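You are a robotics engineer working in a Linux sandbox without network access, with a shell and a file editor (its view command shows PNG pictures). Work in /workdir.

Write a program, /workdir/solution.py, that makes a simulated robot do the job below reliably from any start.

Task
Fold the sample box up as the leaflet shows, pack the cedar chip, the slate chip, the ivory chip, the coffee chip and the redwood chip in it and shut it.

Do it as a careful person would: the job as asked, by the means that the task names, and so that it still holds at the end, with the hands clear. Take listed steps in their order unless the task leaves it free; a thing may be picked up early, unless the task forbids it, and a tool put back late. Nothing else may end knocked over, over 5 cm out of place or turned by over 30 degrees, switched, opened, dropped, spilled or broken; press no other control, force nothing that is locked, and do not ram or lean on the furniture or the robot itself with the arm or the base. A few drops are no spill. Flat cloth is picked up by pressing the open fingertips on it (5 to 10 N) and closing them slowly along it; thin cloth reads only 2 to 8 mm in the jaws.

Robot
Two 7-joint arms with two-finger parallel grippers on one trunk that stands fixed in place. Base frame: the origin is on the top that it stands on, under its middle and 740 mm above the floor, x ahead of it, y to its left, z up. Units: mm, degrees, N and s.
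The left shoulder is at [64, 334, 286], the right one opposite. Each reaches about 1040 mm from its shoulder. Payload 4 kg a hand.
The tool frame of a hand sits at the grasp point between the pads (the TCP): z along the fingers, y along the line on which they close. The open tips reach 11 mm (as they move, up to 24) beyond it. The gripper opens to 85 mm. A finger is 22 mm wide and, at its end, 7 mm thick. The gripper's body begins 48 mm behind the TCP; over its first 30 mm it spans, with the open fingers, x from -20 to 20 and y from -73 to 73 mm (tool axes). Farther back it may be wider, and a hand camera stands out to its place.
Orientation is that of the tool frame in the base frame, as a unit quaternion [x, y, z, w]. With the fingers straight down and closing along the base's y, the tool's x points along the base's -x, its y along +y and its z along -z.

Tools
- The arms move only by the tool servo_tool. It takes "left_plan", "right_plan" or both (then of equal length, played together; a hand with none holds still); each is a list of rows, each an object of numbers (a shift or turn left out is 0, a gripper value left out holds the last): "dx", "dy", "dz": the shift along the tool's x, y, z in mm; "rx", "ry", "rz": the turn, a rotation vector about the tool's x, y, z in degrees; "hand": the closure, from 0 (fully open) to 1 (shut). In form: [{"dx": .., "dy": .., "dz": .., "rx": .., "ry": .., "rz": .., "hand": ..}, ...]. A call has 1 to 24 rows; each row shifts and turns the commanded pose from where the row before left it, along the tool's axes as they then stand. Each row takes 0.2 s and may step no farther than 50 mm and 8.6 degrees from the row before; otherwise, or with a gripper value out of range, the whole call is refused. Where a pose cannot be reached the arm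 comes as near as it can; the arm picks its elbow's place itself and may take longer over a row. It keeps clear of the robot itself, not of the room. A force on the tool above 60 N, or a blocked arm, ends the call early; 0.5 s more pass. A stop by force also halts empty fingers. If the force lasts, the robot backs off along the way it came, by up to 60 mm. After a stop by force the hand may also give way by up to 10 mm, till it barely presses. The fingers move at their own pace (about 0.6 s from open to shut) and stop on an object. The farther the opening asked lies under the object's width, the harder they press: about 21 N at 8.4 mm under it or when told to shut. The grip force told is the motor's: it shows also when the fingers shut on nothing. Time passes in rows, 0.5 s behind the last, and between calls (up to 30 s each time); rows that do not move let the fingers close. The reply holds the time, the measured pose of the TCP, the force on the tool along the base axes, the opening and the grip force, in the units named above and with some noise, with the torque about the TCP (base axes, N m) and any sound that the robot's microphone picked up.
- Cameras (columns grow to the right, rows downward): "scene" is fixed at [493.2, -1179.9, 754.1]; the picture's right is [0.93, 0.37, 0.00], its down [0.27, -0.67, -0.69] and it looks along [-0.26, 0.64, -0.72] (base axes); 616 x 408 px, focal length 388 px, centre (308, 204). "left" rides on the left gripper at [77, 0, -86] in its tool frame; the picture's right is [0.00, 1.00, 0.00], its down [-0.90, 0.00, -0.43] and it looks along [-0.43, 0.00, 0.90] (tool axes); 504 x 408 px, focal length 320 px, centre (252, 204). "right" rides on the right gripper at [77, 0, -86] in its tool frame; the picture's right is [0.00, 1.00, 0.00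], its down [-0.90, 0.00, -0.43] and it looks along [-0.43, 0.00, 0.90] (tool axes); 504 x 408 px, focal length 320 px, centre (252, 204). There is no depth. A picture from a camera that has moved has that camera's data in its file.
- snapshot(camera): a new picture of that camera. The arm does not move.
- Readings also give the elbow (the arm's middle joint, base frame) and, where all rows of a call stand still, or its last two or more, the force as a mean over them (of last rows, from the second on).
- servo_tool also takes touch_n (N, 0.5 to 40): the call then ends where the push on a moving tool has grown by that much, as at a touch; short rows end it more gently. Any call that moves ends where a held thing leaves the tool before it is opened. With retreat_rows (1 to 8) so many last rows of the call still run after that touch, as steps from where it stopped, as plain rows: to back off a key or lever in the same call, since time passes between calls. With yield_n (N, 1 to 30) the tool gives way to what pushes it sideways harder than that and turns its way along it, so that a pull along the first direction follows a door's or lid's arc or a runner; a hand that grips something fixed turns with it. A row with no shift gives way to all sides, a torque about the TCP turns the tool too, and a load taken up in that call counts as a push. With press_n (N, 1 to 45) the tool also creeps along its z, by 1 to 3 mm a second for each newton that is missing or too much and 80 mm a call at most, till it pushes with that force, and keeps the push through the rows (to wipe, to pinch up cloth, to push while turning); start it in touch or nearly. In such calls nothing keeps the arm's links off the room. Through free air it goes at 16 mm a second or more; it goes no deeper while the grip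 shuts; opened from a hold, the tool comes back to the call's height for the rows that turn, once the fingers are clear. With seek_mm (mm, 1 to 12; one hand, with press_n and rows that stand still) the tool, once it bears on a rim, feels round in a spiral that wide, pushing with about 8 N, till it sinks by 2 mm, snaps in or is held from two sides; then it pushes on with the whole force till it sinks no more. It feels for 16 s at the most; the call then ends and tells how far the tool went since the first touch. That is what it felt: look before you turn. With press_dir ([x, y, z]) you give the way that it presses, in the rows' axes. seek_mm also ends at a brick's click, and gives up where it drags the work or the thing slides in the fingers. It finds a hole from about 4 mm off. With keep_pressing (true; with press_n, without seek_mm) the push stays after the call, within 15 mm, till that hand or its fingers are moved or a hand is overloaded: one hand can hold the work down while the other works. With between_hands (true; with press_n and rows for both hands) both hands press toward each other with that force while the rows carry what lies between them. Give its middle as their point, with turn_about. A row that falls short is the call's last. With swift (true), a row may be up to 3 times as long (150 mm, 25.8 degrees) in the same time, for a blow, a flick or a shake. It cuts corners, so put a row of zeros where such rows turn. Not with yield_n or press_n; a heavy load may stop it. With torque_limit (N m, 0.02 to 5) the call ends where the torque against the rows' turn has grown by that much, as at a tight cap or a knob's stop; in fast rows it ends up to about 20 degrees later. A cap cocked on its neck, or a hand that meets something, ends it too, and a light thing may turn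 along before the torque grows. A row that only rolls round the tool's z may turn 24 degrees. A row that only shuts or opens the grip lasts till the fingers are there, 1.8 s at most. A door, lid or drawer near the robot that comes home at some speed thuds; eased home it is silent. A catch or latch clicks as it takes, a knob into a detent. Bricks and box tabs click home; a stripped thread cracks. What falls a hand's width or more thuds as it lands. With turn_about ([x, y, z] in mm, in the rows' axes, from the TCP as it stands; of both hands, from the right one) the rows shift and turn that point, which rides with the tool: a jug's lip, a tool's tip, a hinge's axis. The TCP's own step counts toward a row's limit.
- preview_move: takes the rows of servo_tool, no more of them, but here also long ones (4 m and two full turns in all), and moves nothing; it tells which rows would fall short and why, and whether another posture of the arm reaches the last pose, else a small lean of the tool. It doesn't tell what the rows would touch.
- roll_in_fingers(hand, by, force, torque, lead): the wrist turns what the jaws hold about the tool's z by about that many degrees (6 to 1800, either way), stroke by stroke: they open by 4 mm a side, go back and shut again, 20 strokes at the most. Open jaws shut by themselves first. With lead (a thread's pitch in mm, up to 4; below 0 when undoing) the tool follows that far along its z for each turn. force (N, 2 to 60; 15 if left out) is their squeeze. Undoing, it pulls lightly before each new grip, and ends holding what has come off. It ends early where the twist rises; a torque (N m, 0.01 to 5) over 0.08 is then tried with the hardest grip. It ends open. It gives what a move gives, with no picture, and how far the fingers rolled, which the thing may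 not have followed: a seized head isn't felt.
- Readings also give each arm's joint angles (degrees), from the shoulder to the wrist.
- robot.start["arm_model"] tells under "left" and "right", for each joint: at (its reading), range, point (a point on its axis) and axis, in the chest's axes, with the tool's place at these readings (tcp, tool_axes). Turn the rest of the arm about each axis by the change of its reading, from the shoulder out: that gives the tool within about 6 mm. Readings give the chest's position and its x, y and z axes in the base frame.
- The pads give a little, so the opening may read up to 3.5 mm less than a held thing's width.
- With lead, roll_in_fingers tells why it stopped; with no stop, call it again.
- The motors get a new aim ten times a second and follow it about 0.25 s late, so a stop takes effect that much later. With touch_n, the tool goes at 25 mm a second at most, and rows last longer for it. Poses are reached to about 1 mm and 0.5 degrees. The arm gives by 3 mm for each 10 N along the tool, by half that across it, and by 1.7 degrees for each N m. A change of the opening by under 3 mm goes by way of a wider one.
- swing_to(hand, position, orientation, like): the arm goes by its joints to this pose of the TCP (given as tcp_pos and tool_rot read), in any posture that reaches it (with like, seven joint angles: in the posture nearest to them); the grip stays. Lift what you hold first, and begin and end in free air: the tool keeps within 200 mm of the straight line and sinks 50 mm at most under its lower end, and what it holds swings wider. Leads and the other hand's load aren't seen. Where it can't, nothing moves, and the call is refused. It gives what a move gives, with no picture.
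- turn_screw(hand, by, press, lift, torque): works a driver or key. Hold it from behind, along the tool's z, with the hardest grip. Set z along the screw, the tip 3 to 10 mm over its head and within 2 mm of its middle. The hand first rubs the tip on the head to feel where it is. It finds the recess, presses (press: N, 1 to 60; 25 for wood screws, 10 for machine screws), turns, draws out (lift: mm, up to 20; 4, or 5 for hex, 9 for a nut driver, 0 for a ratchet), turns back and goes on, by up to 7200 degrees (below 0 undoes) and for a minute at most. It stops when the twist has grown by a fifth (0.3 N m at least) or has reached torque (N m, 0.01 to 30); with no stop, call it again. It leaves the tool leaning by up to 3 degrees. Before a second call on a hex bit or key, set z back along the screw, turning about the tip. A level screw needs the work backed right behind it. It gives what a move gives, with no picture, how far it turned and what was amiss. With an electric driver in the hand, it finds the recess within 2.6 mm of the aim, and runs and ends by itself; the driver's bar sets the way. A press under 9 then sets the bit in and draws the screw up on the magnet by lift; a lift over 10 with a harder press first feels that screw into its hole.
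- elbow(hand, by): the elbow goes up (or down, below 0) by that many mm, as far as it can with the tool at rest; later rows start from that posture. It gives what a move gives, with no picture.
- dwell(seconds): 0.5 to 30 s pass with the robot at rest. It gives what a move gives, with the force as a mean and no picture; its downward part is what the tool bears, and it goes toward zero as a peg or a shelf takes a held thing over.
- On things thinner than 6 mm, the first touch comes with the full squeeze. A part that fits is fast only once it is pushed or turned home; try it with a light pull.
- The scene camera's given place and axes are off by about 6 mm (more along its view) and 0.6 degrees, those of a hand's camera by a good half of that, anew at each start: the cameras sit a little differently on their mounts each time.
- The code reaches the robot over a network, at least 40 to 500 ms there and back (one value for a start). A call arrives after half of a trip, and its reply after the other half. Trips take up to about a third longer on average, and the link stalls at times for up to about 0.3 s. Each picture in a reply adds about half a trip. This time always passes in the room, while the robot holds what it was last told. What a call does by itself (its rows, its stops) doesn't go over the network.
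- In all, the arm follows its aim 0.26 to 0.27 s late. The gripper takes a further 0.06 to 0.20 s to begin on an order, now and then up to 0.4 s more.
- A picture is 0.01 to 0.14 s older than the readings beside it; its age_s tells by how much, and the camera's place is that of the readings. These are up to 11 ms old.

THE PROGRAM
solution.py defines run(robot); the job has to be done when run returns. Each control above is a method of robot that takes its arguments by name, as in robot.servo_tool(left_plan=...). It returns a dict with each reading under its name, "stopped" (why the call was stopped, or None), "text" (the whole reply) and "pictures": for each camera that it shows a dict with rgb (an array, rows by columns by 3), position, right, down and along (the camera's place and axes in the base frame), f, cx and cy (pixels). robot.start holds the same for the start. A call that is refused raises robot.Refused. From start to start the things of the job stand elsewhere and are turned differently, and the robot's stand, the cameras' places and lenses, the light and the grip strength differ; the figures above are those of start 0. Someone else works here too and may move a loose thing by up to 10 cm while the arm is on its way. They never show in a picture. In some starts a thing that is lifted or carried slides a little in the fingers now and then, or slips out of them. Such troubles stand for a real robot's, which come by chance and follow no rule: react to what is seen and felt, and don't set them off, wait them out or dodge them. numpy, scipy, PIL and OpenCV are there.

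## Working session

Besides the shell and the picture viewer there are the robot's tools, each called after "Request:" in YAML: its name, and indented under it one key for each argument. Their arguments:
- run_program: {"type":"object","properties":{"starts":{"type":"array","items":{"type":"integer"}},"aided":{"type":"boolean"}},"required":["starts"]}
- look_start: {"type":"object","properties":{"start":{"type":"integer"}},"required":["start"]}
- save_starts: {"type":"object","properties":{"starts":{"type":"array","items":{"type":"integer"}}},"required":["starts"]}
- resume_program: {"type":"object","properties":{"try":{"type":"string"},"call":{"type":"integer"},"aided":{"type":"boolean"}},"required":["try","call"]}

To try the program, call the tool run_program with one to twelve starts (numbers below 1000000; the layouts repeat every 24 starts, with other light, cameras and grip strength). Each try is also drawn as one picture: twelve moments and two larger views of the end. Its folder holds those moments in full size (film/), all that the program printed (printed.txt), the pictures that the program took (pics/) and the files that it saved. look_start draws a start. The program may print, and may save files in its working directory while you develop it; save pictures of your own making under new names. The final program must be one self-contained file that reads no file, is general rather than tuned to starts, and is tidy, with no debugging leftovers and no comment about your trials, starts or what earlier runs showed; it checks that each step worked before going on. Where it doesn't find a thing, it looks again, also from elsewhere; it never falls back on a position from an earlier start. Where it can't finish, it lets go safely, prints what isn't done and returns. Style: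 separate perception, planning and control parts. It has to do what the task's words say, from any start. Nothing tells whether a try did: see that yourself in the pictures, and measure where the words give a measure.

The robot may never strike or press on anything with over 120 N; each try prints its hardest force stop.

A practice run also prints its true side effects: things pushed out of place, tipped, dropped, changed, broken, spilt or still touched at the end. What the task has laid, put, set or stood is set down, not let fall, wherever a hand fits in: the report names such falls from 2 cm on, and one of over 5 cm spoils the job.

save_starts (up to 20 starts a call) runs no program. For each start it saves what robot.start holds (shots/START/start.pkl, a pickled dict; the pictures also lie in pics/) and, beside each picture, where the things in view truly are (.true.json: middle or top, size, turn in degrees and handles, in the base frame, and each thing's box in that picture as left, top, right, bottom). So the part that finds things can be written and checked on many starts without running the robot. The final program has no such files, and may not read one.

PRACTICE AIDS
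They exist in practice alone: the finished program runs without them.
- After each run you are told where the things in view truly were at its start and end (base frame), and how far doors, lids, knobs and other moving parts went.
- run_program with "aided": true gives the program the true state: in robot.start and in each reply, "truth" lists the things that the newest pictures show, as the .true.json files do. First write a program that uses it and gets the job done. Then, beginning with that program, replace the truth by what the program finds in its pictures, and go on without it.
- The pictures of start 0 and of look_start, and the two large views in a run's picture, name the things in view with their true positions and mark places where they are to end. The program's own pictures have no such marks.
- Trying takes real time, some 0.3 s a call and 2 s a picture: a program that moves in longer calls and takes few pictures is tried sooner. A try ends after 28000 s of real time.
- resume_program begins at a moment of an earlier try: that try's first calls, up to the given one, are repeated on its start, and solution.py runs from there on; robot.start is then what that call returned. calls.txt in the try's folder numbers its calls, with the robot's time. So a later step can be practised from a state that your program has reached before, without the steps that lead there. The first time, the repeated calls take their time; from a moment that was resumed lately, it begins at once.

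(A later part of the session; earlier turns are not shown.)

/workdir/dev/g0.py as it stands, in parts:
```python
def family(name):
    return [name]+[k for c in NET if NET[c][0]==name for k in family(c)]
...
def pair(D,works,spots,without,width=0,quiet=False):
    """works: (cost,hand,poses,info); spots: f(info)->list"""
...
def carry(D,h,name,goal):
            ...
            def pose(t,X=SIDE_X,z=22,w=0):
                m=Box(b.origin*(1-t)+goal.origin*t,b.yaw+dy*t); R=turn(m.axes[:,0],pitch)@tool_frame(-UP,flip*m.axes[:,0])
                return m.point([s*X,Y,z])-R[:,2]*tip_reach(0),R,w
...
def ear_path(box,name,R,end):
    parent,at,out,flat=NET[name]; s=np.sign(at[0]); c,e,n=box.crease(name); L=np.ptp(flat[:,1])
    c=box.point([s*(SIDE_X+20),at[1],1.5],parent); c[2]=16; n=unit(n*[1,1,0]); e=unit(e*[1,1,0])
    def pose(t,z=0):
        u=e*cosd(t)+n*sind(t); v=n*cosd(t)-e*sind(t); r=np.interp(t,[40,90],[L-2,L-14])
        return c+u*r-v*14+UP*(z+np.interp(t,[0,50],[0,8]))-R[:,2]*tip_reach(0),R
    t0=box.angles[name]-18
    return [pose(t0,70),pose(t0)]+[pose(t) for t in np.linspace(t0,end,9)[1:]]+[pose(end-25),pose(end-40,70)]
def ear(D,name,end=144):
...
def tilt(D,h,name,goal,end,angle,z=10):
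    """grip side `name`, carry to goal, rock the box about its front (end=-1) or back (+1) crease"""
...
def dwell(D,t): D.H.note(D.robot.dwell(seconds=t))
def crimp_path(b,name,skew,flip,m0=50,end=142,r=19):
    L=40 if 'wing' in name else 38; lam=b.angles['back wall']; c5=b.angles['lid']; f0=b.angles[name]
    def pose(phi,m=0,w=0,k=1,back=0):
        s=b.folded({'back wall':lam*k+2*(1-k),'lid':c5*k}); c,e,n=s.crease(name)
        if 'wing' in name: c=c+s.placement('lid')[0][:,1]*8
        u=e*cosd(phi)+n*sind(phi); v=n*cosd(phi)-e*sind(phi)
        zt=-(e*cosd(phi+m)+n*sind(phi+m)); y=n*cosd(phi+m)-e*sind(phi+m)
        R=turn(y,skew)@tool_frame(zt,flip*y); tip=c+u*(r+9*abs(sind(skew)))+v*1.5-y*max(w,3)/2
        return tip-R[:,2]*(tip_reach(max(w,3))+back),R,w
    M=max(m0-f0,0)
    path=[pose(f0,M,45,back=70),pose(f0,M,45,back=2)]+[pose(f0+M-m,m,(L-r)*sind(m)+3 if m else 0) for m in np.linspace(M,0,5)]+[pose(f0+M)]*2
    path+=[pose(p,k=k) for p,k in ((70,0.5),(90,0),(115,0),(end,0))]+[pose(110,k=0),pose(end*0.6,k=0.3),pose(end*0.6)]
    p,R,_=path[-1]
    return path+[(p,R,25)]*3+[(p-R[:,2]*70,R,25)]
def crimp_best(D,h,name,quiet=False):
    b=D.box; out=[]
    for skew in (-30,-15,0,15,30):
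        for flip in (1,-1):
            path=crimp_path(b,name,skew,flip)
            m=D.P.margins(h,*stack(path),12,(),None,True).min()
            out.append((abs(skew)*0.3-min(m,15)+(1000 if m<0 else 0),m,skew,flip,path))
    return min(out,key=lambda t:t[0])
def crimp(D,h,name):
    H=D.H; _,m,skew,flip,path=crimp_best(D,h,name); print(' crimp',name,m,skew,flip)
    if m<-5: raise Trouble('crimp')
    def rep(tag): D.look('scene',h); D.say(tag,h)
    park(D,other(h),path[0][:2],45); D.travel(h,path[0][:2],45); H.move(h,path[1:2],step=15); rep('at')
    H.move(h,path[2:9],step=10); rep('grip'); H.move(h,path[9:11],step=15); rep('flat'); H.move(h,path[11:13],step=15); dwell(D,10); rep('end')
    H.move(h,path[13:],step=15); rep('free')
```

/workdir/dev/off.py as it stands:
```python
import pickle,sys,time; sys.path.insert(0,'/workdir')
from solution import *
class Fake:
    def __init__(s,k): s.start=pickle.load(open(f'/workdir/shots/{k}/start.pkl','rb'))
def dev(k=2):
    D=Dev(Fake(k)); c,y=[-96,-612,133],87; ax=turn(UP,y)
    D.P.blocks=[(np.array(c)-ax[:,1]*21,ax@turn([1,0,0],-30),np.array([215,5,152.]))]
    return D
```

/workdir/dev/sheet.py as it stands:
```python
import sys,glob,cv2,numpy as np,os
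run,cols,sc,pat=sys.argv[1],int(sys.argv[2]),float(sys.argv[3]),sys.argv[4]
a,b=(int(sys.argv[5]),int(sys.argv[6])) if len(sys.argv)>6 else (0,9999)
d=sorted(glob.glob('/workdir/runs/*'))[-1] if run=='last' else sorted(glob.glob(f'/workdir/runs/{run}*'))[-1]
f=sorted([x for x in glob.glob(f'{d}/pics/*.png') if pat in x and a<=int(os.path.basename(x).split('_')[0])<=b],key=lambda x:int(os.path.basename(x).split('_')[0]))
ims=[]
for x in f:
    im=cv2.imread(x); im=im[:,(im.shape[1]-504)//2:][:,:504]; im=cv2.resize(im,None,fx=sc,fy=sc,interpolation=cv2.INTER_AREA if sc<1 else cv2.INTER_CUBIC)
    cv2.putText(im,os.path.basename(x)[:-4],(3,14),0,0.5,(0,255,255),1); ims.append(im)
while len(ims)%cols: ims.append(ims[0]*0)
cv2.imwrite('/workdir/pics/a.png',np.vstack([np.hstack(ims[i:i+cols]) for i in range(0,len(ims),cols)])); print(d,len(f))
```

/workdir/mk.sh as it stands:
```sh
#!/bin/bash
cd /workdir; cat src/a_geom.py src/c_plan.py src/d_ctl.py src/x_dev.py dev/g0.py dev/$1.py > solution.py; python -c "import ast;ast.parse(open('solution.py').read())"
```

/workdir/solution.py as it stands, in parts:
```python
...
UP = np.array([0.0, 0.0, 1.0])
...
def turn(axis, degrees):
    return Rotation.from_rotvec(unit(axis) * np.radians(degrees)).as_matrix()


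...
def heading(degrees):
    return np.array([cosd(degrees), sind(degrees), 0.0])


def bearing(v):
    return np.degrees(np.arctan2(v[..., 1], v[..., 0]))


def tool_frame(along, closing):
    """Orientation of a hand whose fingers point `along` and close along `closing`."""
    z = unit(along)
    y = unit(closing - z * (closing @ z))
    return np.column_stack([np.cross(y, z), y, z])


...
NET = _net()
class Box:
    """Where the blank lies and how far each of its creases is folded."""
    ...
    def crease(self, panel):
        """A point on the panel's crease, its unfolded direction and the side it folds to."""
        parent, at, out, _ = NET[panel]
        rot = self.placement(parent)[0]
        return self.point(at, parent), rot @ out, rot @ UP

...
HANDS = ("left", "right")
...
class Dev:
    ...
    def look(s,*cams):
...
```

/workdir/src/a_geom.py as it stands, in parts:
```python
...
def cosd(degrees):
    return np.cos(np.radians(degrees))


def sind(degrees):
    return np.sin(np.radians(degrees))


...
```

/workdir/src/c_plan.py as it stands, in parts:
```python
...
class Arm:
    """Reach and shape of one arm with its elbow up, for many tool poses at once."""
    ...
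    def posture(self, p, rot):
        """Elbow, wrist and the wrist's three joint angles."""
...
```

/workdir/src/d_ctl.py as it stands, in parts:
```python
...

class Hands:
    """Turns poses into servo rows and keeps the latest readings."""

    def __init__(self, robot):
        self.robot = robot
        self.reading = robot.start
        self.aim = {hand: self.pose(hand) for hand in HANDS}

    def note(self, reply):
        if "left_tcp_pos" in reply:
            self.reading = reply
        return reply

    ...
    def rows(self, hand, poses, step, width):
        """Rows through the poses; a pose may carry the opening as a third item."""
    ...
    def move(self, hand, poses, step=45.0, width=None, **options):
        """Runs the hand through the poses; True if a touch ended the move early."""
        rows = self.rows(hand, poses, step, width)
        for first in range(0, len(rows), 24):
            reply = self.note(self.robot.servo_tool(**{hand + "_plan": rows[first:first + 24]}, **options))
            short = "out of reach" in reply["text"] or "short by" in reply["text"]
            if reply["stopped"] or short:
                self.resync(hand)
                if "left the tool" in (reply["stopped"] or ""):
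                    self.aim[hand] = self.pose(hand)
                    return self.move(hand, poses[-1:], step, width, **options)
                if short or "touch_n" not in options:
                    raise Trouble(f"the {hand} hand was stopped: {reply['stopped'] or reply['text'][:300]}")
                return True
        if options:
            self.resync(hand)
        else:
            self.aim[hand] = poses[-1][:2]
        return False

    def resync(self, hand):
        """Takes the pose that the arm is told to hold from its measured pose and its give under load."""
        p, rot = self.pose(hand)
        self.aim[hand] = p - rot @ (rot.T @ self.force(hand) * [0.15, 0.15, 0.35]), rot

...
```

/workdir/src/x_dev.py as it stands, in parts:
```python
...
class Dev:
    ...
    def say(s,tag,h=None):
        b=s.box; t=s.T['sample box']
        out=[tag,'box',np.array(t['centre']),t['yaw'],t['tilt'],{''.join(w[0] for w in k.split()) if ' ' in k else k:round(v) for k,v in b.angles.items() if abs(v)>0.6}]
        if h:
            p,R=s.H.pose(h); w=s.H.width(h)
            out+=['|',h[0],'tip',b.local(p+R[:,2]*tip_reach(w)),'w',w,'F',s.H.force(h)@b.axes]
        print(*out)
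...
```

Request:
resume_program:
  try: "runs/050_start2"
  call: 218
  aided: true

```text
start 2: the program crashed; ended at 434 s after 20 calls; force stops 0; side effects: sample box on the floor; picture: runs/052_start2/film.png
truly, at the start (base frame, mm): sample box middle [285.0, -547.0, 2.0], turned -179.0 degrees; cedar chip middle [235.0, -258.0, 10.0], turned -21.0 degrees; sample box inside top [285.0, -548.0, 3.0], turned -179.0 degrees; slate chip middle [335.0, -249.0, 10.0], turned -178.0 degrees; ivory chip middle [273.0, -144.0, 10.0], turned 155.0 degrees; coffee chip middle [152.0, -151.0, 10.0], turned -4.0 degrees; redwood chip middle [144.0, -254.0, 10.0], turned -98.0 degrees; sample box left side middle [420.0, -544.0, 2.0], turned to 0.0 degrees (shut 90.0, open 0.0); sample box left back ear middle [422.0, -654.0, 2.0], turned to 0.0 degrees (shut 90.0, open 0.0); sample box left front ear middle [418.0, -431.0, 2.0], turned to -0.0 degrees (shut 90.0, open 0.0); sample box left lid wing middle [415.0, -763.0, 2.0], turned to 0.0 degrees (shut 90.0, open 0.0); sample box back wall middle [287.0, -657.0, 2.0], turned to -0.0 degrees (shut 90.0, open 0.0); sample box front wall middle [282.0, -436.0, 2.0], turned to -0.0 degrees (shut 90.0, open 0.0); sample box lid middle [289.0, -763.0, 2.0], turned to 0.0 degrees (shut 90.0, open 0.0); sample box wall top middle [282.0, -408.0, 2.0], turned to -0.0 degrees (shut 90.0, open 0.0); sample box inner wall middle [281.0, -382.0, 2.0], turned to -0.0 degrees (shut 90.0, open 0.0)
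truly, at the end (base frame, mm): cedar chip middle [235.0, -258.0, 10.0], turned -21.0 degrees; slate chip middle [335.0, -249.0, 10.0], turned -178.0 degrees; ivory chip middle [273.0, -144.0, 10.0], turned 155.0 degrees; coffee chip middle [152.0, -151.0, 10.0], turned -4.0 degrees; redwood chip middle [144.0, -254.0, 10.0], turned -98.0 degrees
truly, parts that move: sample box left side turns from 90 (shut) to 0 (open) degrees: 0 at the start, 0 to 89.5 on the way, 89.5 at the end; sample box left back ear turns from 90 (shut) to 0 (open) degrees: 0 at the start, -18.1 to 0 on the way, -18.1 at the end; sample box left front ear turns from 90 (shut) to 0 (open) degrees: -0 at the start, -0 to -0 on the way, -0 at the end; sample box left lid wing turns from 90 (shut) to 0 (open) degrees: 0 at the start, 0 to 0.5 on the way, 0.5 at the end; sample box back wall turns from 90 (shut) to 0 (open) degrees: -0 at the start, -2.6 to 0.1 on the way, -2.6 at the end; sample box front wall turns from 90 (shut) to 0 (open) degrees: -0 at the start, -0 to 89.4 on the way, 89.4 at the end; sample box lid turns from 90 (shut) to 0 (open) degrees: 0 at the start, -3.3 to 0 on the way, -2.8 at the end; sample box wall top turns from 90 (shut) to 0 (open) degrees: -0 at the start, -0 to 83.8 on the way, 83.8 at the end
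 pair 2.7 right [180, -10] (-70.0, 260.0, -15, 40, -1)
mid box [ 599. -845. -733.] 52.0 2 {'fw': 89, 'wt': 84, 'iw': 95, 'bw': -3, 'lid': -3, 'rs': 90, 'rbe': -29, 'ls': 90, 'lbe': -18} | r tip [186.7 353.   20. ] w 0.0 F [ 0.   0.9 -0.2]
      M 0.26 holder [ 1.1 -0.6  2.9] [  0.1  -0.3 -12.6] []
end box [ 599. -845. -733.] 52.0 2 {'fw': 89, 'wt': 84, 'iw': 95, 'bw': -3, 'lid': -3, 'rs': 90, 'rbe': -29, 'ls': 90, 'lbe': -18} | r tip [111.1 375.9  24.7] w 0.0 F [-0.2 -0.   0. ]
      M 0.05 holder [ 1.2 -1.9  3. ] [  0.1  -0.3 -12.6] []
free box [ 599. -845. -733.] 52.0 2 {'fw': 89, 'wt': 84, 'iw': 95, 'bw': -3, 'lid': -3, 'rs': 90, 'rbe': -29, 'ls': 90, 'lbe': -18} | r tip [131.2 354.2  94.7] w 0.0 F [-0.5  0.2 -0.3]
      M 0.2 holder [ 0.9 -1.5  3.5] [  0.1  -0.3 -12.6] []
Traceback (most recent call last):
  File "solution.py", line 786, in run
    ear(D,'left back ear'); D.look(); ear(D,'right back ear'); D.look()
                                      ~~~^^^^^^^^^^^^^^^^^^^^
  File "solution.py", line 635, in ear
    h,poses,info,hp=pair(D,W,lambda i:[(0.02*abs(Y),X,Y) for X in (-70,0,70) for Y in (-40,0,40,200,260)],family(NET[name][0])); g=other(h)
                    ~~~~^^^^^^^^^^^^^^^^^^^^^^^^^^^^^^^^^^^^^^^^^^^^^^^^^^^^^^^^^^^^^^^^^^^^^^^^^^^^^^^^^^^^^^^^^^^^^^^^^^^^^^^
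  File "solution.py", line 522, in pair
    if not best: raise Trouble(f'no pair {len(W)}')
                 ^^^^^^^^^^^^^^^^^^^^^^^^^^^^^^^^^^
<run_path>.Trouble: no pair 21
```

```bash
cd /workdir; sed -i 's/for Y in (-40,0,40,200,260)\]/for Y in (-40,0,40)]/' dev/g0.py
cat > dev/g2.py <<'EOF'
def run(robot):
    D=Dev(robot); H=D.H; D.leaf=([-96,-612,133],87); D.look('scene','right','left')
    carry(D,'right','right side',Box((270,-510),210))
    ear(D,'left back ear'); D.look(); ear(D,'right back ear'); D.look()
    tilt(D,'right','left side',Box((220,-500),205),1,50)
    for n in ('left lid wing','right lid wing','lid flap'):
        D.look(); crimp(D,'right',n)
EOF
./mk.sh g2; cat > dev/m1.py <<'EOF'
import sys; sys.path.insert(0,'dev')
from off import *
import solution as S
D=dev(2)
ang={'right side':88,'left side':88,'right front ear':88,'left front ear':88,'front wall':90,'wall top':90,'inner wall':90,'left back ear':-20,'right back ear':-20}
def earplan(D,name):
    W=[]
    for h in HANDS:
      az=bearing(D.box.crease(name)[0]-D.P.arms[h].shoulder)
      for roll in range(0,360,45):
        for pitch in (0,-10,10,-20,20):
            f=heading(az); R=turn(np.cross(f,UP),pitch)@tool_frame(-UP,heading(D.box.yaw+roll))
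            W.append((abs(pitch)+(3 if roll%90 else 0),h,ear_path(D.box,name,R,144),(roll,pitch)))
    try: b=pair(D,W,lambda i:[(0.02*abs(Y),X,Y) for X in (-70,0,70) for Y in (-40,0,40)],family(NET[name][0]),quiet=True); return '%3d%s'%(b[0],b[1][0])
    except Trouble: return '  - '
for yaw in (150,180,210,240,270,300):
    row=[]
    for xy in ((270,-450),(270,-510),(270,-590)):
        D.box=Box(xy,yaw,ang); row.append(' '.join(earplan(D,n) for n in ('left back ear','right back ear')))
    print(yaw,' | '.join(row),flush=True)
EOF
time python dev/m1.py
```

```text
150 -26r   -  | -18r   5r |   -    - 
180 -21r -13r | -18r  -8r |  -6r  -6r
210 -22r -15r | -18r -17r |  -6r  -6r
240 -12r -23r | -10r -18r |   -    - 
270  -4l -26r |   3r -22r |   -    - 
300 -15l -25r |  -8l -23r |   -    0r
real	0m4.406s
user	0m7.433s
sys	0m0.517s
```

Request:
resume_program:
  try: "runs/050_start2"
  call: 218
  aided: true

```text
start 2: the program crashed; ended at 596 s after 102 calls; force stops 0; side effects: sample box flap is still touched; picture: runs/053_start2/film.png
truly, at the start (base frame, mm): sample box middle [285.0, -547.0, 2.0], turned -179.0 degrees; cedar chip middle [235.0, -258.0, 10.0], turned -21.0 degrees; sample box inside top [285.0, -548.0, 3.0], turned -179.0 degrees; slate chip middle [335.0, -249.0, 10.0], turned -178.0 degrees; ivory chip middle [273.0, -144.0, 10.0], turned 155.0 degrees; coffee chip middle [152.0, -151.0, 10.0], turned -4.0 degrees; redwood chip middle [144.0, -254.0, 10.0], turned -98.0 degrees; sample box left side middle [420.0, -544.0, 2.0], turned to 0.0 degrees (shut 90.0, open 0.0); sample box left back ear middle [422.0, -654.0, 2.0], turned to 0.0 degrees (shut 90.0, open 0.0); sample box left front ear middle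 [418.0, -431.0, 2.0], turned to -0.0 degrees (shut 90.0, open 0.0); sample box left lid wing middle [415.0, -763.0, 2.0], turned to 0.0 degrees (shut 90.0, open 0.0); sample box back wall middle [287.0, -657.0, 2.0], turned to -0.0 degrees (shut 90.0, open 0.0); sample box front wall middle [282.0, -436.0, 2.0], turned to -0.0 degrees (shut 90.0, open 0.0); sample box lid middle [289.0, -763.0, 2.0], turned to 0.0 degrees (shut 90.0, open 0.0); sample box wall top middle [282.0, -408.0, 2.0], turned to -0.0 degrees (shut 90.0, open 0.0); sample box inner wall middle [281.0, -382.0, 2.0], turned to -0.0 degrees (shut 90.0, open 0.0)
truly, at the end (base frame, mm): sample box middle [228.0, -492.0, 29.0], turned -149.0 degrees; cedar chip middle [235.0, -258.0, 10.0], turned -21.0 degrees; sample box inside top [230.0, -494.0, 30.0], turned -149.0 degrees; slate chip middle [335.0, -249.0, 10.0], turned -178.0 degrees; ivory chip middle [273.0, -144.0, 10.0], turned 155.0 degrees; coffee chip middle [152.0, -151.0, 10.0], turned -4.0 degrees; redwood chip middle [144.0, -254.0, 10.0], turned -98.0 degrees; sample box lid flap middle [374.0, -732.0, 19.0], turned to 131.2 degrees (shut 90.0, open 0.0); sample box lid middle [338.0, -674.0, 4.0], turned to -0.0 degrees (shut 90.0, open 0.0); sample box right lid wing middle [234.0, -741.0, 13.0], turned to 19.2 degrees (shut 90.0, open 0.0); sample box left lid wing middle [433.0, -620.0, 21.0], turned to 84.1 degrees (shut 90.0, open 0.0); sample box back wall middle [284.0, -584.0, 4.0], turned to 17.5 degrees (shut 90.0, open 0.0); sample box right back ear middle [202.0, -611.0, 29.0], turned to 88.4 degrees (shut 90.0, open 0.0); sample box left back ear middle [347.0, -524.0, 25.0], turned to 85.7 degrees (shut 90.0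, open 0.0); sample box right side middle [137.0, -556.0, 54.0], turned to 89.9 degrees (shut 90.0, open 0.0); sample box left side middle [328.0, -440.0, 50.0], turned to 90.2 degrees (shut 90.0, open 0.0)
truly, parts that move: sample box left side turns from 90 (shut) to 0 (open) degrees: 0 at the start, 0 to 90.3 on the way, 90.2 at the end; sample box left back ear turns from 90 (shut) to 0 (open) degrees: 0 at the start, -18.1 to 146 on the way, 85.7 at the end; sample box left front ear turns from 90 (shut) to 0 (open) degrees: -0 at the start, -0 to 89.6 on the way, 89.6 at the end; sample box left lid wing turns from 90 (shut) to 0 (open) degrees: 0 at the start, 0 to 141.6 on the way, 84.1 at the end; sample box back wall turns from 90 (shut) to 0 (open) degrees: -0 at the start, -0.1 to 49.4 on the way, 17.5 at the end; sample box front wall turns from 90 (shut) to 0 (open) degrees: -0 at the start, -0 to 89.4 on the way, 89.4 at the end; sample box lid turns from 90 (shut) to 0 (open) degrees: 0 at the start, -2.7 to 1 on the way, -0 at the end; sample box wall top turns from 90 (shut) to 0 (open) degrees: -0 at the start, -0 to 83.8 on the way, 83.8 at the end
8, 'rlw': 9, 'ls': 90, 'lfe': 90, 'lbe': 86, 'llw': 84} | r tip [136.8 228.5  56.6] w 8.8 F [ 0.2 -0.3  0. ]
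flat box [ 248. -488.   27.] -157.0 15 {'fw': 89, 'wt': 84, 'iw': 95, 'bw': 17, 'lid': -3, 'rs': 90, 'rfe': 90, 'rbe': 88, 'rlw': 38, 'ls': 90, 'lfe': 90, 'lbe': 86, 'llw': 84} | r tip [136.3 229.7  28.5] w 7.7 F [1.  0.  0.8]
end box [ 236. -480.   24.] -151.0 15 {'fw': 89, 'wt': 84, 'iw': 95, 'bw': 17, 'lid': -2, 'rs': 90, 'rfe': 90, 'rbe': 88, 'rlw': 19, 'ls': 90, 'lfe': 90, 'lbe': 86, 'llw': 84} | r tip [136.1 230.7  20.2] w 0.0 F [ 1.1 -0.4 -0.2]
free box [ 234. -476.    2.] -150.0 0 {'fw': 89, 'wt': 84, 'iw': 95, 'bw': 17, 'lid': -2, 'rs': 90, 'rfe': 90, 'rbe': 88, 'rlw': 19, 'ls': 90, 'lfe': 90, 'lbe': 86, 'llw': 84} | r tip [164.9 219.9 132.8] w 24.9 F [ 0.6  1.3 -0.7]
 crimp lid flap 8.401387447728098 -30 1
at box [ 234. -476.    2.] -150.0 0 {'fw': 89, 'wt': 84, 'iw': 95, 'bw': 17, 'lid': -2, 'rs': 90, 'rfe': 90, 'rbe': 88, 'rlw': 19, 'ls': 90, 'lfe': 90, 'lbe': 86, 'llw': 84} | r tip [  1.5 332.1  59.2] w 44.9 F [-0.2 -0.4 -0.3]
grip box [ 220. -473.    8.] -149.0 4 {'fw': 89, 'wt': 84, 'iw': 95, 'bw': 17, 'lid': 1, 'lf': 47, 'rs': 90, 'rfe': 90, 'rbe': 88, 'rlw': 19, 'ls': 90, 'lfe': 90, 'lbe': 86, 'llw': 84} | r tip [ -2.8 308.4  80.2] w 3.6 F [-0.2 -0.2  0.7]
flat box [ 228. -480.   27.] -149.0 17 {'fw': 89, 'wt': 84, 'iw': 95, 'bw': 17, 'lf': 89, 'rs': 90, 'rfe': 90, 'rbe': 88, 'rlw': 19, 'ls': 90, 'lfe': 90, 'lbe': 86, 'llw': 84} | r tip [  0.3 294.8  35.7] w 3.2 F [ 0.5 -0.4  1.6]
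Traceback (most recent call last):
  File "solution.py", line 790, in run
    D.look(); crimp(D,'right',n)
              ~~~~~^^^^^^^^^^^^^
  File "solution.py", line 782, in crimp
    H.move(h,path[2:9],step=10); rep('grip'); H.move(h,path[9:11],step=15); rep('flat'); H.move(h,path[11:13],step=15); dwell(D,10); rep('end')
                                                                                         ~~~~~~^^^^^^^^^^^^^^^^^^^^^^^
  File "solution.py", line 407, in move
    raise Trouble(f"the {hand} hand was stopped: {reply['stopped'] or reply['text'][:300]}")
<run_path>.Trouble: the right hand was stopped: stopped in row 7 (right hand): the arm was blocked (upper arm on something outside); the commanded pose is now the measured one
```

```bash
cd /workdir; cut -c1-260 runs/053_start2/printed.txt | sed "s/'fw': 89, 'wt': 84, 'iw': 95, //; s/'rs': 90, 'rfe': 90, //; s/'ls': 90, 'lfe': 90, //" | grep -v "^   " | head -28; python dev/sheet.py 053 4 0.6 right.png 0 999; awk '{printf "%s:%s ",$1,substr($4,1,3)}' runs/053_start2/calls.txt | cut -c1600-
```

```text
 best right 30.6 (0, -10)
carried box [ 270. -512.    2.] -150.0 0 {'rbe': -29, 'ls': 90, 'lbe': -18} | r tip [112.4  -2.9 101.8] w 40.1 F [-0.3  0.3 -0.4]
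 pair -18.0 right [0, 0] (0.0, 0.0, 0, 30, -1)
mid box [ 271. -516.    2.] -150.0 0 {'rbe': -29, 'ls': 90, 'lbe': 36} | r tip [-95.2 132.1  19.9] w 0.0 F [ 0.   0.7 -0.1]
end box [ 271. -516.    2.] -150.0 0 {'rbe': -29, 'ls': 90, 'lbe': 146} | r tip [-74.5  56.   24.8] w 0.0 F [-0.5  0.4  0.5]
free box [ 271. -516.    2.] -150.0 0 {'rbe': -29, 'ls': 90, 'lbe': 87} | r tip [-68.3  83.4  92.1] w 0.0 F [ 0.2 -0.   0.1]
 pair -17.4 right [0, 0] (0.0, 0.0, 0, 30, -1)
mid box [ 271. -517.    2.] -150.0 0 {'rbe': 26, 'ls': 90, 'lbe': 86} | r tip [103.6 134.6  18.3] w 0.0 F [ 1.  -0.1  0.5]
end box [ 271. -518.    2.] -150.0 0 {'rbe': 151, 'ls': 90, 'lbe': 86} | r tip [77.4 56.  22.6] w 0.0 F [-1.3 -0.8  0. ]
free box [ 271. -518.    2.] -150.0 0 {'rbe': 90, 'ls': 90, 'lbe': 86} | r tip [69.9 84.  94.9] w 0.0 F [-0.3  0.6 -1.3]
 best right 11.1 (55, 0)
carried box [ 219. -502.    2.] -155.0 0 {'rbe': 89, 'ls': 90, 'lbe': 86} | r tip [-111.5   50.7   10.1] w 2.9 F [ 0.8 -1.9 -0.1]
tilt box [ 232. -531.   67.] -155.0 49 {'bw': 49, 'rbe': 89, 'ls': 90, 'lbe': 87} | r tip [-111.6   38.7   34. ] w 2.9 F [-0.6  0.3  5. ]
free box [ 218. -503.    2.] -155.0 0 {'bw': 20, 'lid': -1, 'rbe': 89, 'lbe': 86} | r tip [-113.1   51.7  100.9] w 40.0 F [-0.1  0.5 -0.2]
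 crimp left lid wing 19.85932436365495 0 1
at box [ 218. -503.    2.] -155.0 0 {'bw': 20, 'lid': -1, 'rbe': 89, 'lbe': 86} | r tip [-142.4  226.8   39.5] w 44.8 F [1.1 0.4 0.2]
grip box [ 200. -509.    7.] -154.0 3 {'bw': 19, 'rbe': 89, 'lbe': 86, 'llw': 17} | r tip [-132.9  222.4   64.4] w 8.1 F [ 0.  -0.4  0.7]
flat box [ 202. -512.   28.] -155.0 18 {'bw': 18, 'rbe': 89, 'lbe': 86, 'llw': 61} | r tip [-123.9  228.4   26.4] w 7.9 F [-0.3 -0.4  1.4]
end box [ 217. -509.   28.] -152.0 18 {'bw': 18, 'rbe': 88, 'lbe': 86, 'llw': 142} | r tip [-82.9 229.4  19.7] w 3.2 F [ 0.2 -1.1  3.9]
free box [ 214. -498.    2.] -155.0 0 {'bw': 17, 'lid': -2, 'rbe': 88, 'lbe': 86, 'llw': 84} | r tip [-115.   198.5  134.3] w 24.7 F [-0.2  0.8 -0.1]
 crimp right lid wing 25.91578340198261 15 -1
at box [ 214. -498.    2.] -155.0 0 {'bw': 17, 'lid': -2, 'rbe': 88, 'lbe': 86, 'llw': 84} | r tip [149.1 229.   31.8] w 44.8 F [-0.   0.1 -0.6]
grip box [ 233. -486.   16.] -157.0 6 {'bw': 17, 'lid': -2, 'rbe': 88, 'rlw': 9, 'lbe': 86, 'llw': 84} | r tip [136.8 228.5  56.6] w 8.8 F [ 0.2 -0.3  0. ]
flat box [ 248. -488.   27.] -157.0 15 {'bw': 17, 'lid': -3, 'rbe': 88, 'rlw': 38, 'lbe': 86, 'llw': 84} | r tip [136.3 229.7  28.5] w 7.7 F [1.  0.  0.8]
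end box [ 236. -480.   24.] -151.0 15 {'bw': 17, 'lid': -2, 'rbe': 88, 'rlw': 19, 'lbe': 86, 'llw': 84} | r tip [136.1 230.7  20.2] w 0.0 F [ 1.1 -0.4 -0.2]
free box [ 234. -476.    2.] -150.0 0 {'bw': 17, 'lid': -2, 'rbe': 88, 'rlw': 19, 'lbe': 86, 'llw': 84} | r tip [164.9 219.9 132.8] w 24.9 F [ 0.6  1.3 -0.7]
 crimp lid flap 8.401387447728098 -30 1
at box [ 234. -476.    2.] -150.0 0 {'bw': 17, 'lid': -2, 'rbe': 88, 'rlw': 19, 'lbe': 86, 'llw': 84} | r tip [  1.5 332.1  59.2] w 44.9 F [-0.2 -0.4 -0.3]
/workdir/runs/053_start2 25
:sna 215:ser 216:ser 217:sna 218:sna 219:sna 220:sna 221:sna 222:ser 223:ser 224:ser 225:sna 226:ser 227:ser 228:ser 229:ser 230:ser 231:sna 232:ser 233:ser 234:sna 235:ser 236:dwe 237:sna 238:ser 239:sna 240:ser 241:ser 242:sna 243:ser 244:ser 245:ser 246:ser 247:sna 248:ser 249:ser 250:sna 251:ser 252:dwe 253:sna 254:ser 255:sna 256:ser 257:ser 258:sna 259:ser 260:ser 261:ser 262:ser 263:sna 264:ser 265:dwe 266:sna 267:sna 268:ser 269:ser 270:sna 271:sna 272:ser 273:ser 274:sna 275:sna 276:ser 277:sna 278:sna 279:ser 280:sna 281:sna 282:ser 283:dwe 284:sna 285:sna 286:ser 287:sna 288:sna 289:sna 290:ser 291:ser 292:ser 293:sna 294:sna 295:ser 296:sna 297:sna 298:ser 299:sna 300:sna 301:ser 302:ser 303:dwe 304:sna 305:sna 306:ser 307:sna 308:sna 309:sna 310:ser 311:ser 312:sna 313:sna 314:ser 315:sna 316:sna 317:ser 318:sna 319:sna 320:ser 
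```

View /workdir/runs/053_start2/film.png

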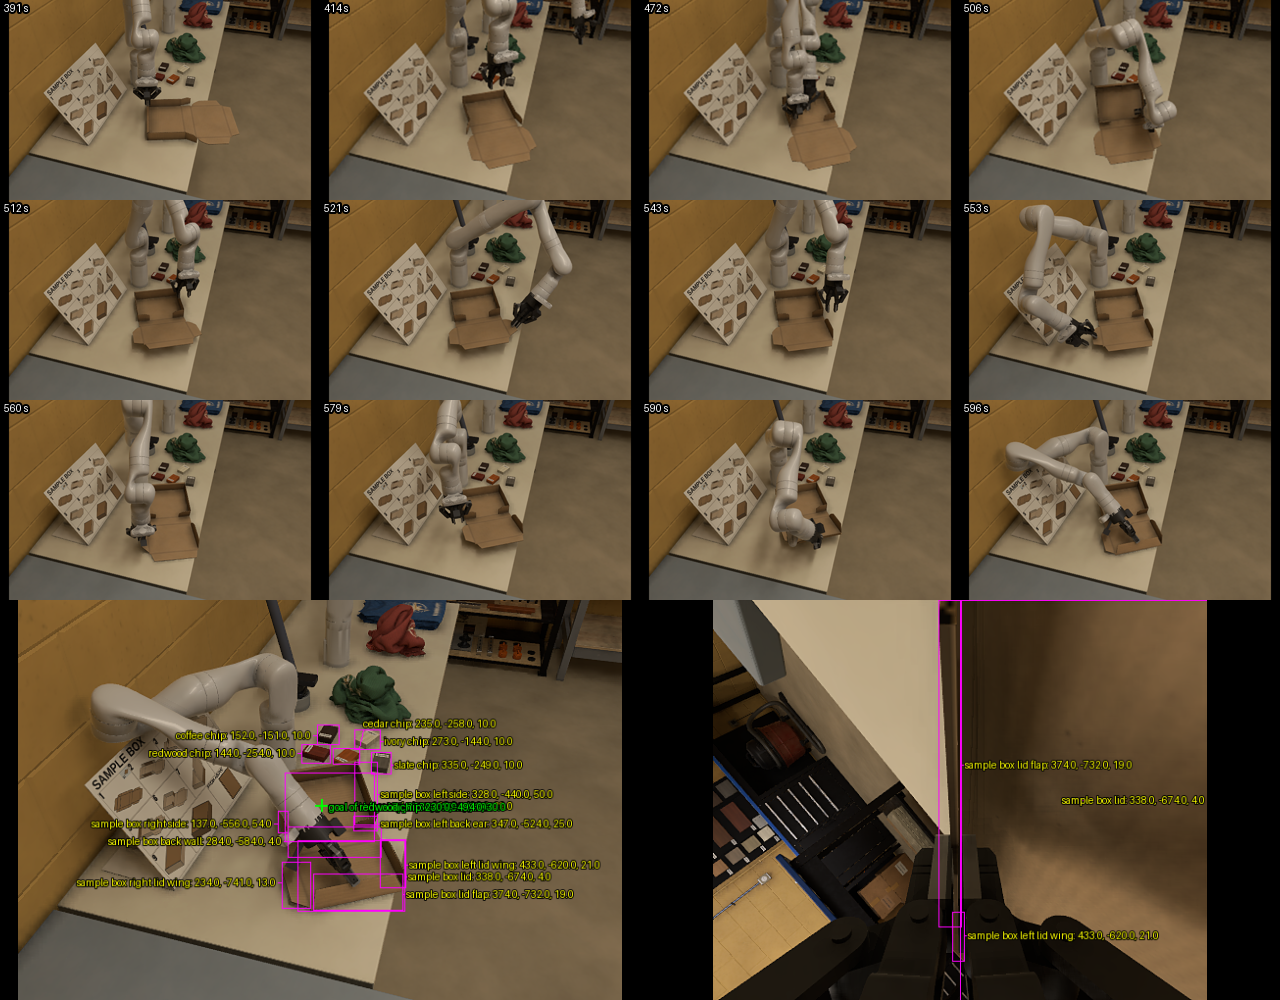

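```bash
cd /workdir
python - <<'EOF'
s=open('/workdir/src/d_ctl.py').read()
s=s.replace('''        for first in range(0, len(rows), 24):
            reply = self.note(self.robot.servo_tool(**{hand + "_plan": rows[first:first + 24]}, **options))
''','''        for batch in batches(rows):
            reply = self.note(self.robot.servo_tool(**{hand + "_plan": batch}, **options))
''')
s=s.replace('''                return True
        if options:''','''                return True
            if not options:
                self.keep_elbow_up(hand)
        if options:''')
s=s.replace('''class Hands:''','''def batches(rows):
    """Splits rows into calls that are short enough and lean the hand only a little each."""
    batch, lean = [], 0.0
    for row in rows:
        batch.append(row)
        lean += np.hypot(row["rx"], row["ry"])
        if len(batch) == 24 or lean > 30:
            yield batch
            batch, lean = [], 0.0
    if batch:
        yield batch


class Hands:''')
s=s.replace('''    def resync(self''','''    def keep_elbow_up(self, hand):
        """The planner counts on a raised elbow, but the arm lets it drift when the hand leans."""
        planned = self.arms[hand].posture(*self.pose(hand))[0]
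        elbow = np.array(self.reading[hand + "_elbow"])
        if np.linalg.norm(elbow - planned) > 70:
            self.note(self.robot.elbow(hand=hand, by=float(max(planned[2] - elbow[2], 5))))
            print('elbow',hand,planned,elbow,'->',np.array(self.reading[hand + "_elbow"]),self.reading[hand+'_joint angles'])

    def resync(self''')
s=s.replace("        self.reading = robot.start\n","        self.reading = robot.start\n        self.arms = {hand: Arm(robot.start, hand) for hand in HANDS}\n")
open('/workdir/src/d_ctl.py','w').write(s)
s=open('/workdir/dev/g0.py').read()
s=s.replace("def crimp_path(b,name,skew,flip,m0=50,end=142,r=19):","def crimp_path(b,name,skew,flip,m0=45,end=143,depth=23):")
s=s.replace("tip=c+u*(r+9*abs(sind(skew)))","tip=c+u*(L-depth/cosd(m)+9*abs(sind(skew)))")
s=s.replace("(L-r)*sind(m)+3 if m else 0","depth*sind(m)/cosd(m)+3 if m else 0")
s=s.replace("M=max(m0-f0,0)","M=max(m0-f0,0) if 'wing' in name else 35")
s=s.replace("out.append((abs(skew)*0.3","out.append((abs(skew)*0.6")
s=s.replace("        out=[tag,'box'","        out=[tag,'box'")
open('/workdir/dev/g0.py','w').write(s)
s=open('/workdir/src/x_dev.py').read()
s=s.replace("if abs(v)>0.6}]","if abs(v)>0.6 and k not in getattr(s,'quiet',())}]")
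open('/workdir/src/x_dev.py','w').write(s)
EOF
cat > dev/g2.py <<'EOF'
def run(robot):
    D=Dev(robot); H=D.H; D.leaf=([-96,-612,133],87); D.look('scene','right','left'); D.quiet=['front wall','wall top','inner wall','left side','right side','left front ear','right front ear','left back ear','right back ear']
    tilt(D,'right','left side',Box((250,-500),195),1,66)
    for n in ('left lid wing','right lid wing','lid flap'):
        D.look(); crimp(D,'right',n)
EOF
./mk.sh g2
```

```text
(no output)
```

Request:
resume_program:
  try: "runs/053_start2"
  call: 258
  aided: true

```text
start 2: the program crashed; ended at 629 s after 85 calls; force stops 0; side effects: sample box flap is still touched; picture: runs/054_start2/film.png
truly, at the start (base frame, mm): sample box middle [285.0, -547.0, 2.0], turned -179.0 degrees; cedar chip middle [235.0, -258.0, 10.0], turned -21.0 degrees; sample box inside top [285.0, -548.0, 3.0], turned -179.0 degrees; slate chip middle [335.0, -249.0, 10.0], turned -178.0 degrees; ivory chip middle [273.0, -144.0, 10.0], turned 155.0 degrees; coffee chip middle [152.0, -151.0, 10.0], turned -4.0 degrees; redwood chip middle [144.0, -254.0, 10.0], turned -98.0 degrees; sample box left side middle [420.0, -544.0, 2.0], turned to 0.0 degrees (shut 90.0, open 0.0); sample box left back ear middle [422.0, -654.0, 2.0], turned to 0.0 degrees (shut 90.0, open 0.0); sample box left front ear middle [418.0, -431.0, 2.0], turned to -0.0 degrees (shut 90.0, open 0.0); sample box left lid wing middle [415.0, -763.0, 2.0], turned to 0.0 degrees (shut 90.0, open 0.0); sample box back wall middle [287.0, -657.0, 2.0], turned to -0.0 degrees (shut 90.0, open 0.0); sample box front wall middle [282.0, -436.0, 2.0], turned to -0.0 degrees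 (shut 90.0, open 0.0); sample box lid middle [289.0, -763.0, 2.0], turned to 0.0 degrees (shut 90.0, open 0.0); sample box wall top middle [282.0, -408.0, 2.0], turned to -0.0 degrees (shut 90.0, open 0.0); sample box inner wall middle [281.0, -382.0, 2.0], turned to -0.0 degrees (shut 90.0, open 0.0)
truly, at the end (base frame, mm): sample box middle [232.0, -505.0, 33.0], turned -163.0 degrees; cedar chip middle [235.0, -258.0, 10.0], turned -21.0 degrees; sample box inside top [233.0, -507.0, 34.0], turned -163.0 degrees; slate chip middle [335.0, -249.0, 10.0], turned -178.0 degrees; ivory chip middle [273.0, -144.0, 10.0], turned 155.0 degrees; coffee chip middle [152.0, -151.0, 10.0], turned -4.0 degrees; redwood chip middle [144.0, -254.0, 10.0], turned -98.0 degrees; sample box lid flap middle [314.0, -775.0, 27.0], turned to 114.1 degrees (shut 90.0, open 0.0); sample box lid middle [293.0, -706.0, 6.0], turned to 0.2 degrees (shut 90.0, open 0.0); sample box right lid wing middle [189.0, -740.0, 25.0], turned to 81.5 degrees (shut 90.0, open 0.0); sample box left lid wing middle [400.0, -676.0, 25.0], turned to 79.1 degrees (shut 90.0, open 0.0); sample box back wall middle [263.0, -605.0, 2.0], turned to 23.6 degrees (shut 90.0, open 0.0); sample box right back ear middle [177.0, -612.0, 25.0], turned to 88.2 degrees (shut 90.0, open 0.0); sample box left back ear middle [339.0, -565.0, 24.0], turned to 85.5 degrees (shut 90.0, open 0.0); sample box right side middle [128.0, -545.0, 56.0], turned to 89.9 degrees (shut 90.0, open 0.0); sample box left side middle [342.0, -481.0, 56.0], turned to 90.1 degrees (shut 90.0, open 0.0)
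truly, parts that move: sample box left side turns from 90 (shut) to 0 (open) degrees: 0 at the start, 0 to 90.4 on the way, 90.1 at the end; sample box left back ear turns from 90 (shut) to 0 (open) degrees: 0 at the start, -18.1 to 146 on the way, 85.5 at the end; sample box left front ear turns from 90 (shut) to 0 (open) degrees: -0 at the start, -0 to -0 on the way, -0 at the end; sample box left lid wing turns from 90 (shut) to 0 (open) degrees: 0 at the start, 0 to 133.5 on the way, 79.1 at the end; sample box back wall turns from 90 (shut) to 0 (open) degrees: -0 at the start, -0.1 to 64.8 on the way, 23.6 at the end; sample box front wall turns from 90 (shut) to 0 (open) degrees: -0 at the start, -0 to 89.4 on the way, 89.4 at the end; sample box lid turns from 90 (shut) to 0 (open) degrees: 0 at the start, -2.7 to 2.5 on the way, 0.2 at the end; sample box wall top turns from 90 (shut) to 0 (open) degrees: -0 at the start, -0 to 83.8 on the way, 83.8 at the end
ow right [ 200.5 -403.8  675.7] [ 240.  -333.8  665.5] -> [ 227.  -361.7  668.8] [-7.0, 23.4, 27.6, 115.9, 21.1, 28.6, -61.8]
free box [ 245. -499.    2.] -165.0 0 {'bw': 24, 'lid': -2, 'llw': 79} | r tip [-114.9  185.6  143.8] w 24.7 F [ 0.1 -0.4 -0.2]
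 crimp right lid wing 17.4245419824127 15 -1
at box [ 245. -499.    2.] -165.0 0 {'bw': 24, 'lid': -2, 'llw': 79} | r tip [134.9 227.1  47.5] w 44.8 F [-0.2 -0.   0.6]
grip box [ 253. -492.   17.] -166.0 7 {'bw': 24, 'lid': 1, 'rlw': 26, 'llw': 79} | r tip [125.8 223.6  72.9] w 7.5 F [ 0.4 -0.1  0.2]
flat box [ 260. -502.   37.] -166.0 23 {'bw': 24, 'lid': -2, 'rlw': 75, 'llw': 79} | r tip [115.5 227.5  28. ] w 6.9 F [-0.2  1.1  0.2]
elbow right [ 266.5 -604.3  529.3] [ 339.4 -551.1  509.6] -> [ 295. -585.  525.] [-46.1, 55.0, 12.8, 82.3, 14.9, 68.0, -32.6]
end box [ 257. -506.   36.] -168.0 24 {'bw': 24, 'rlw': 137, 'llw': 79} | r tip [ 89.2 228.   18.5] w 4.6 F [-0.2  0.6 -0.6]
free box [ 240. -495.    2.] -165.0 0 {'bw': 24, 'lid': -2, 'rlw': 82, 'llw': 79} | r tip [110.5 211.6 147.3] w 25.1 F [-0.3  0.1  0.5]
 crimp lid flap -4.941226325612149 -30 1
at box [ 240. -495.    2.] -165.0 0 {'bw': 24, 'lid': -2, 'rlw': 82, 'llw': 79} | r tip [ -0.4 314.   78.4] w 44.8 F [ 0.  -0.3  0.8]
grip box [ 239. -490.    2.] -165.0 0 {'bw': 23, 'lf': 19, 'rlw': 82, 'llw': 79} | r tip [ -1.  297.7  99.1] w 8.3 F [0.7 1.4 1.6]
flat box [ 240. -496.   34.] -165.0 22 {'bw': 23, 'lid': 1, 'lf': 76, 'rlw': 82, 'llw': 79} | r tip [ -0.5 296.9  28.6] w 8.2 F [-1.4 -0.   0.3]
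Traceback (most recent call last):
  File "solution.py", line 812, in run
    D.look(); crimp(D,'right',n)
              ~~~~~^^^^^^^^^^^^^
  File "solution.py", line 806, in crimp
    H.move(h,path[2:9],step=10); rep('grip'); H.move(h,path[9:11],step=15); rep('flat'); H.move(h,path[11:13],step=15); dwell(D,10); rep('end')
                                                                                         ~~~~~~^^^^^^^^^^^^^^^^^^^^^^^
  File "solution.py", line 421, in move
    raise Trouble(f"the {hand} hand was stopped: {reply['stopped'] or reply['text'][:300]}")
<run_path>.Trouble: the right hand was stopped: stopped in row 5 (right hand): the arm was blocked (upper arm on something outside); the commanded pose is now the measured one
```

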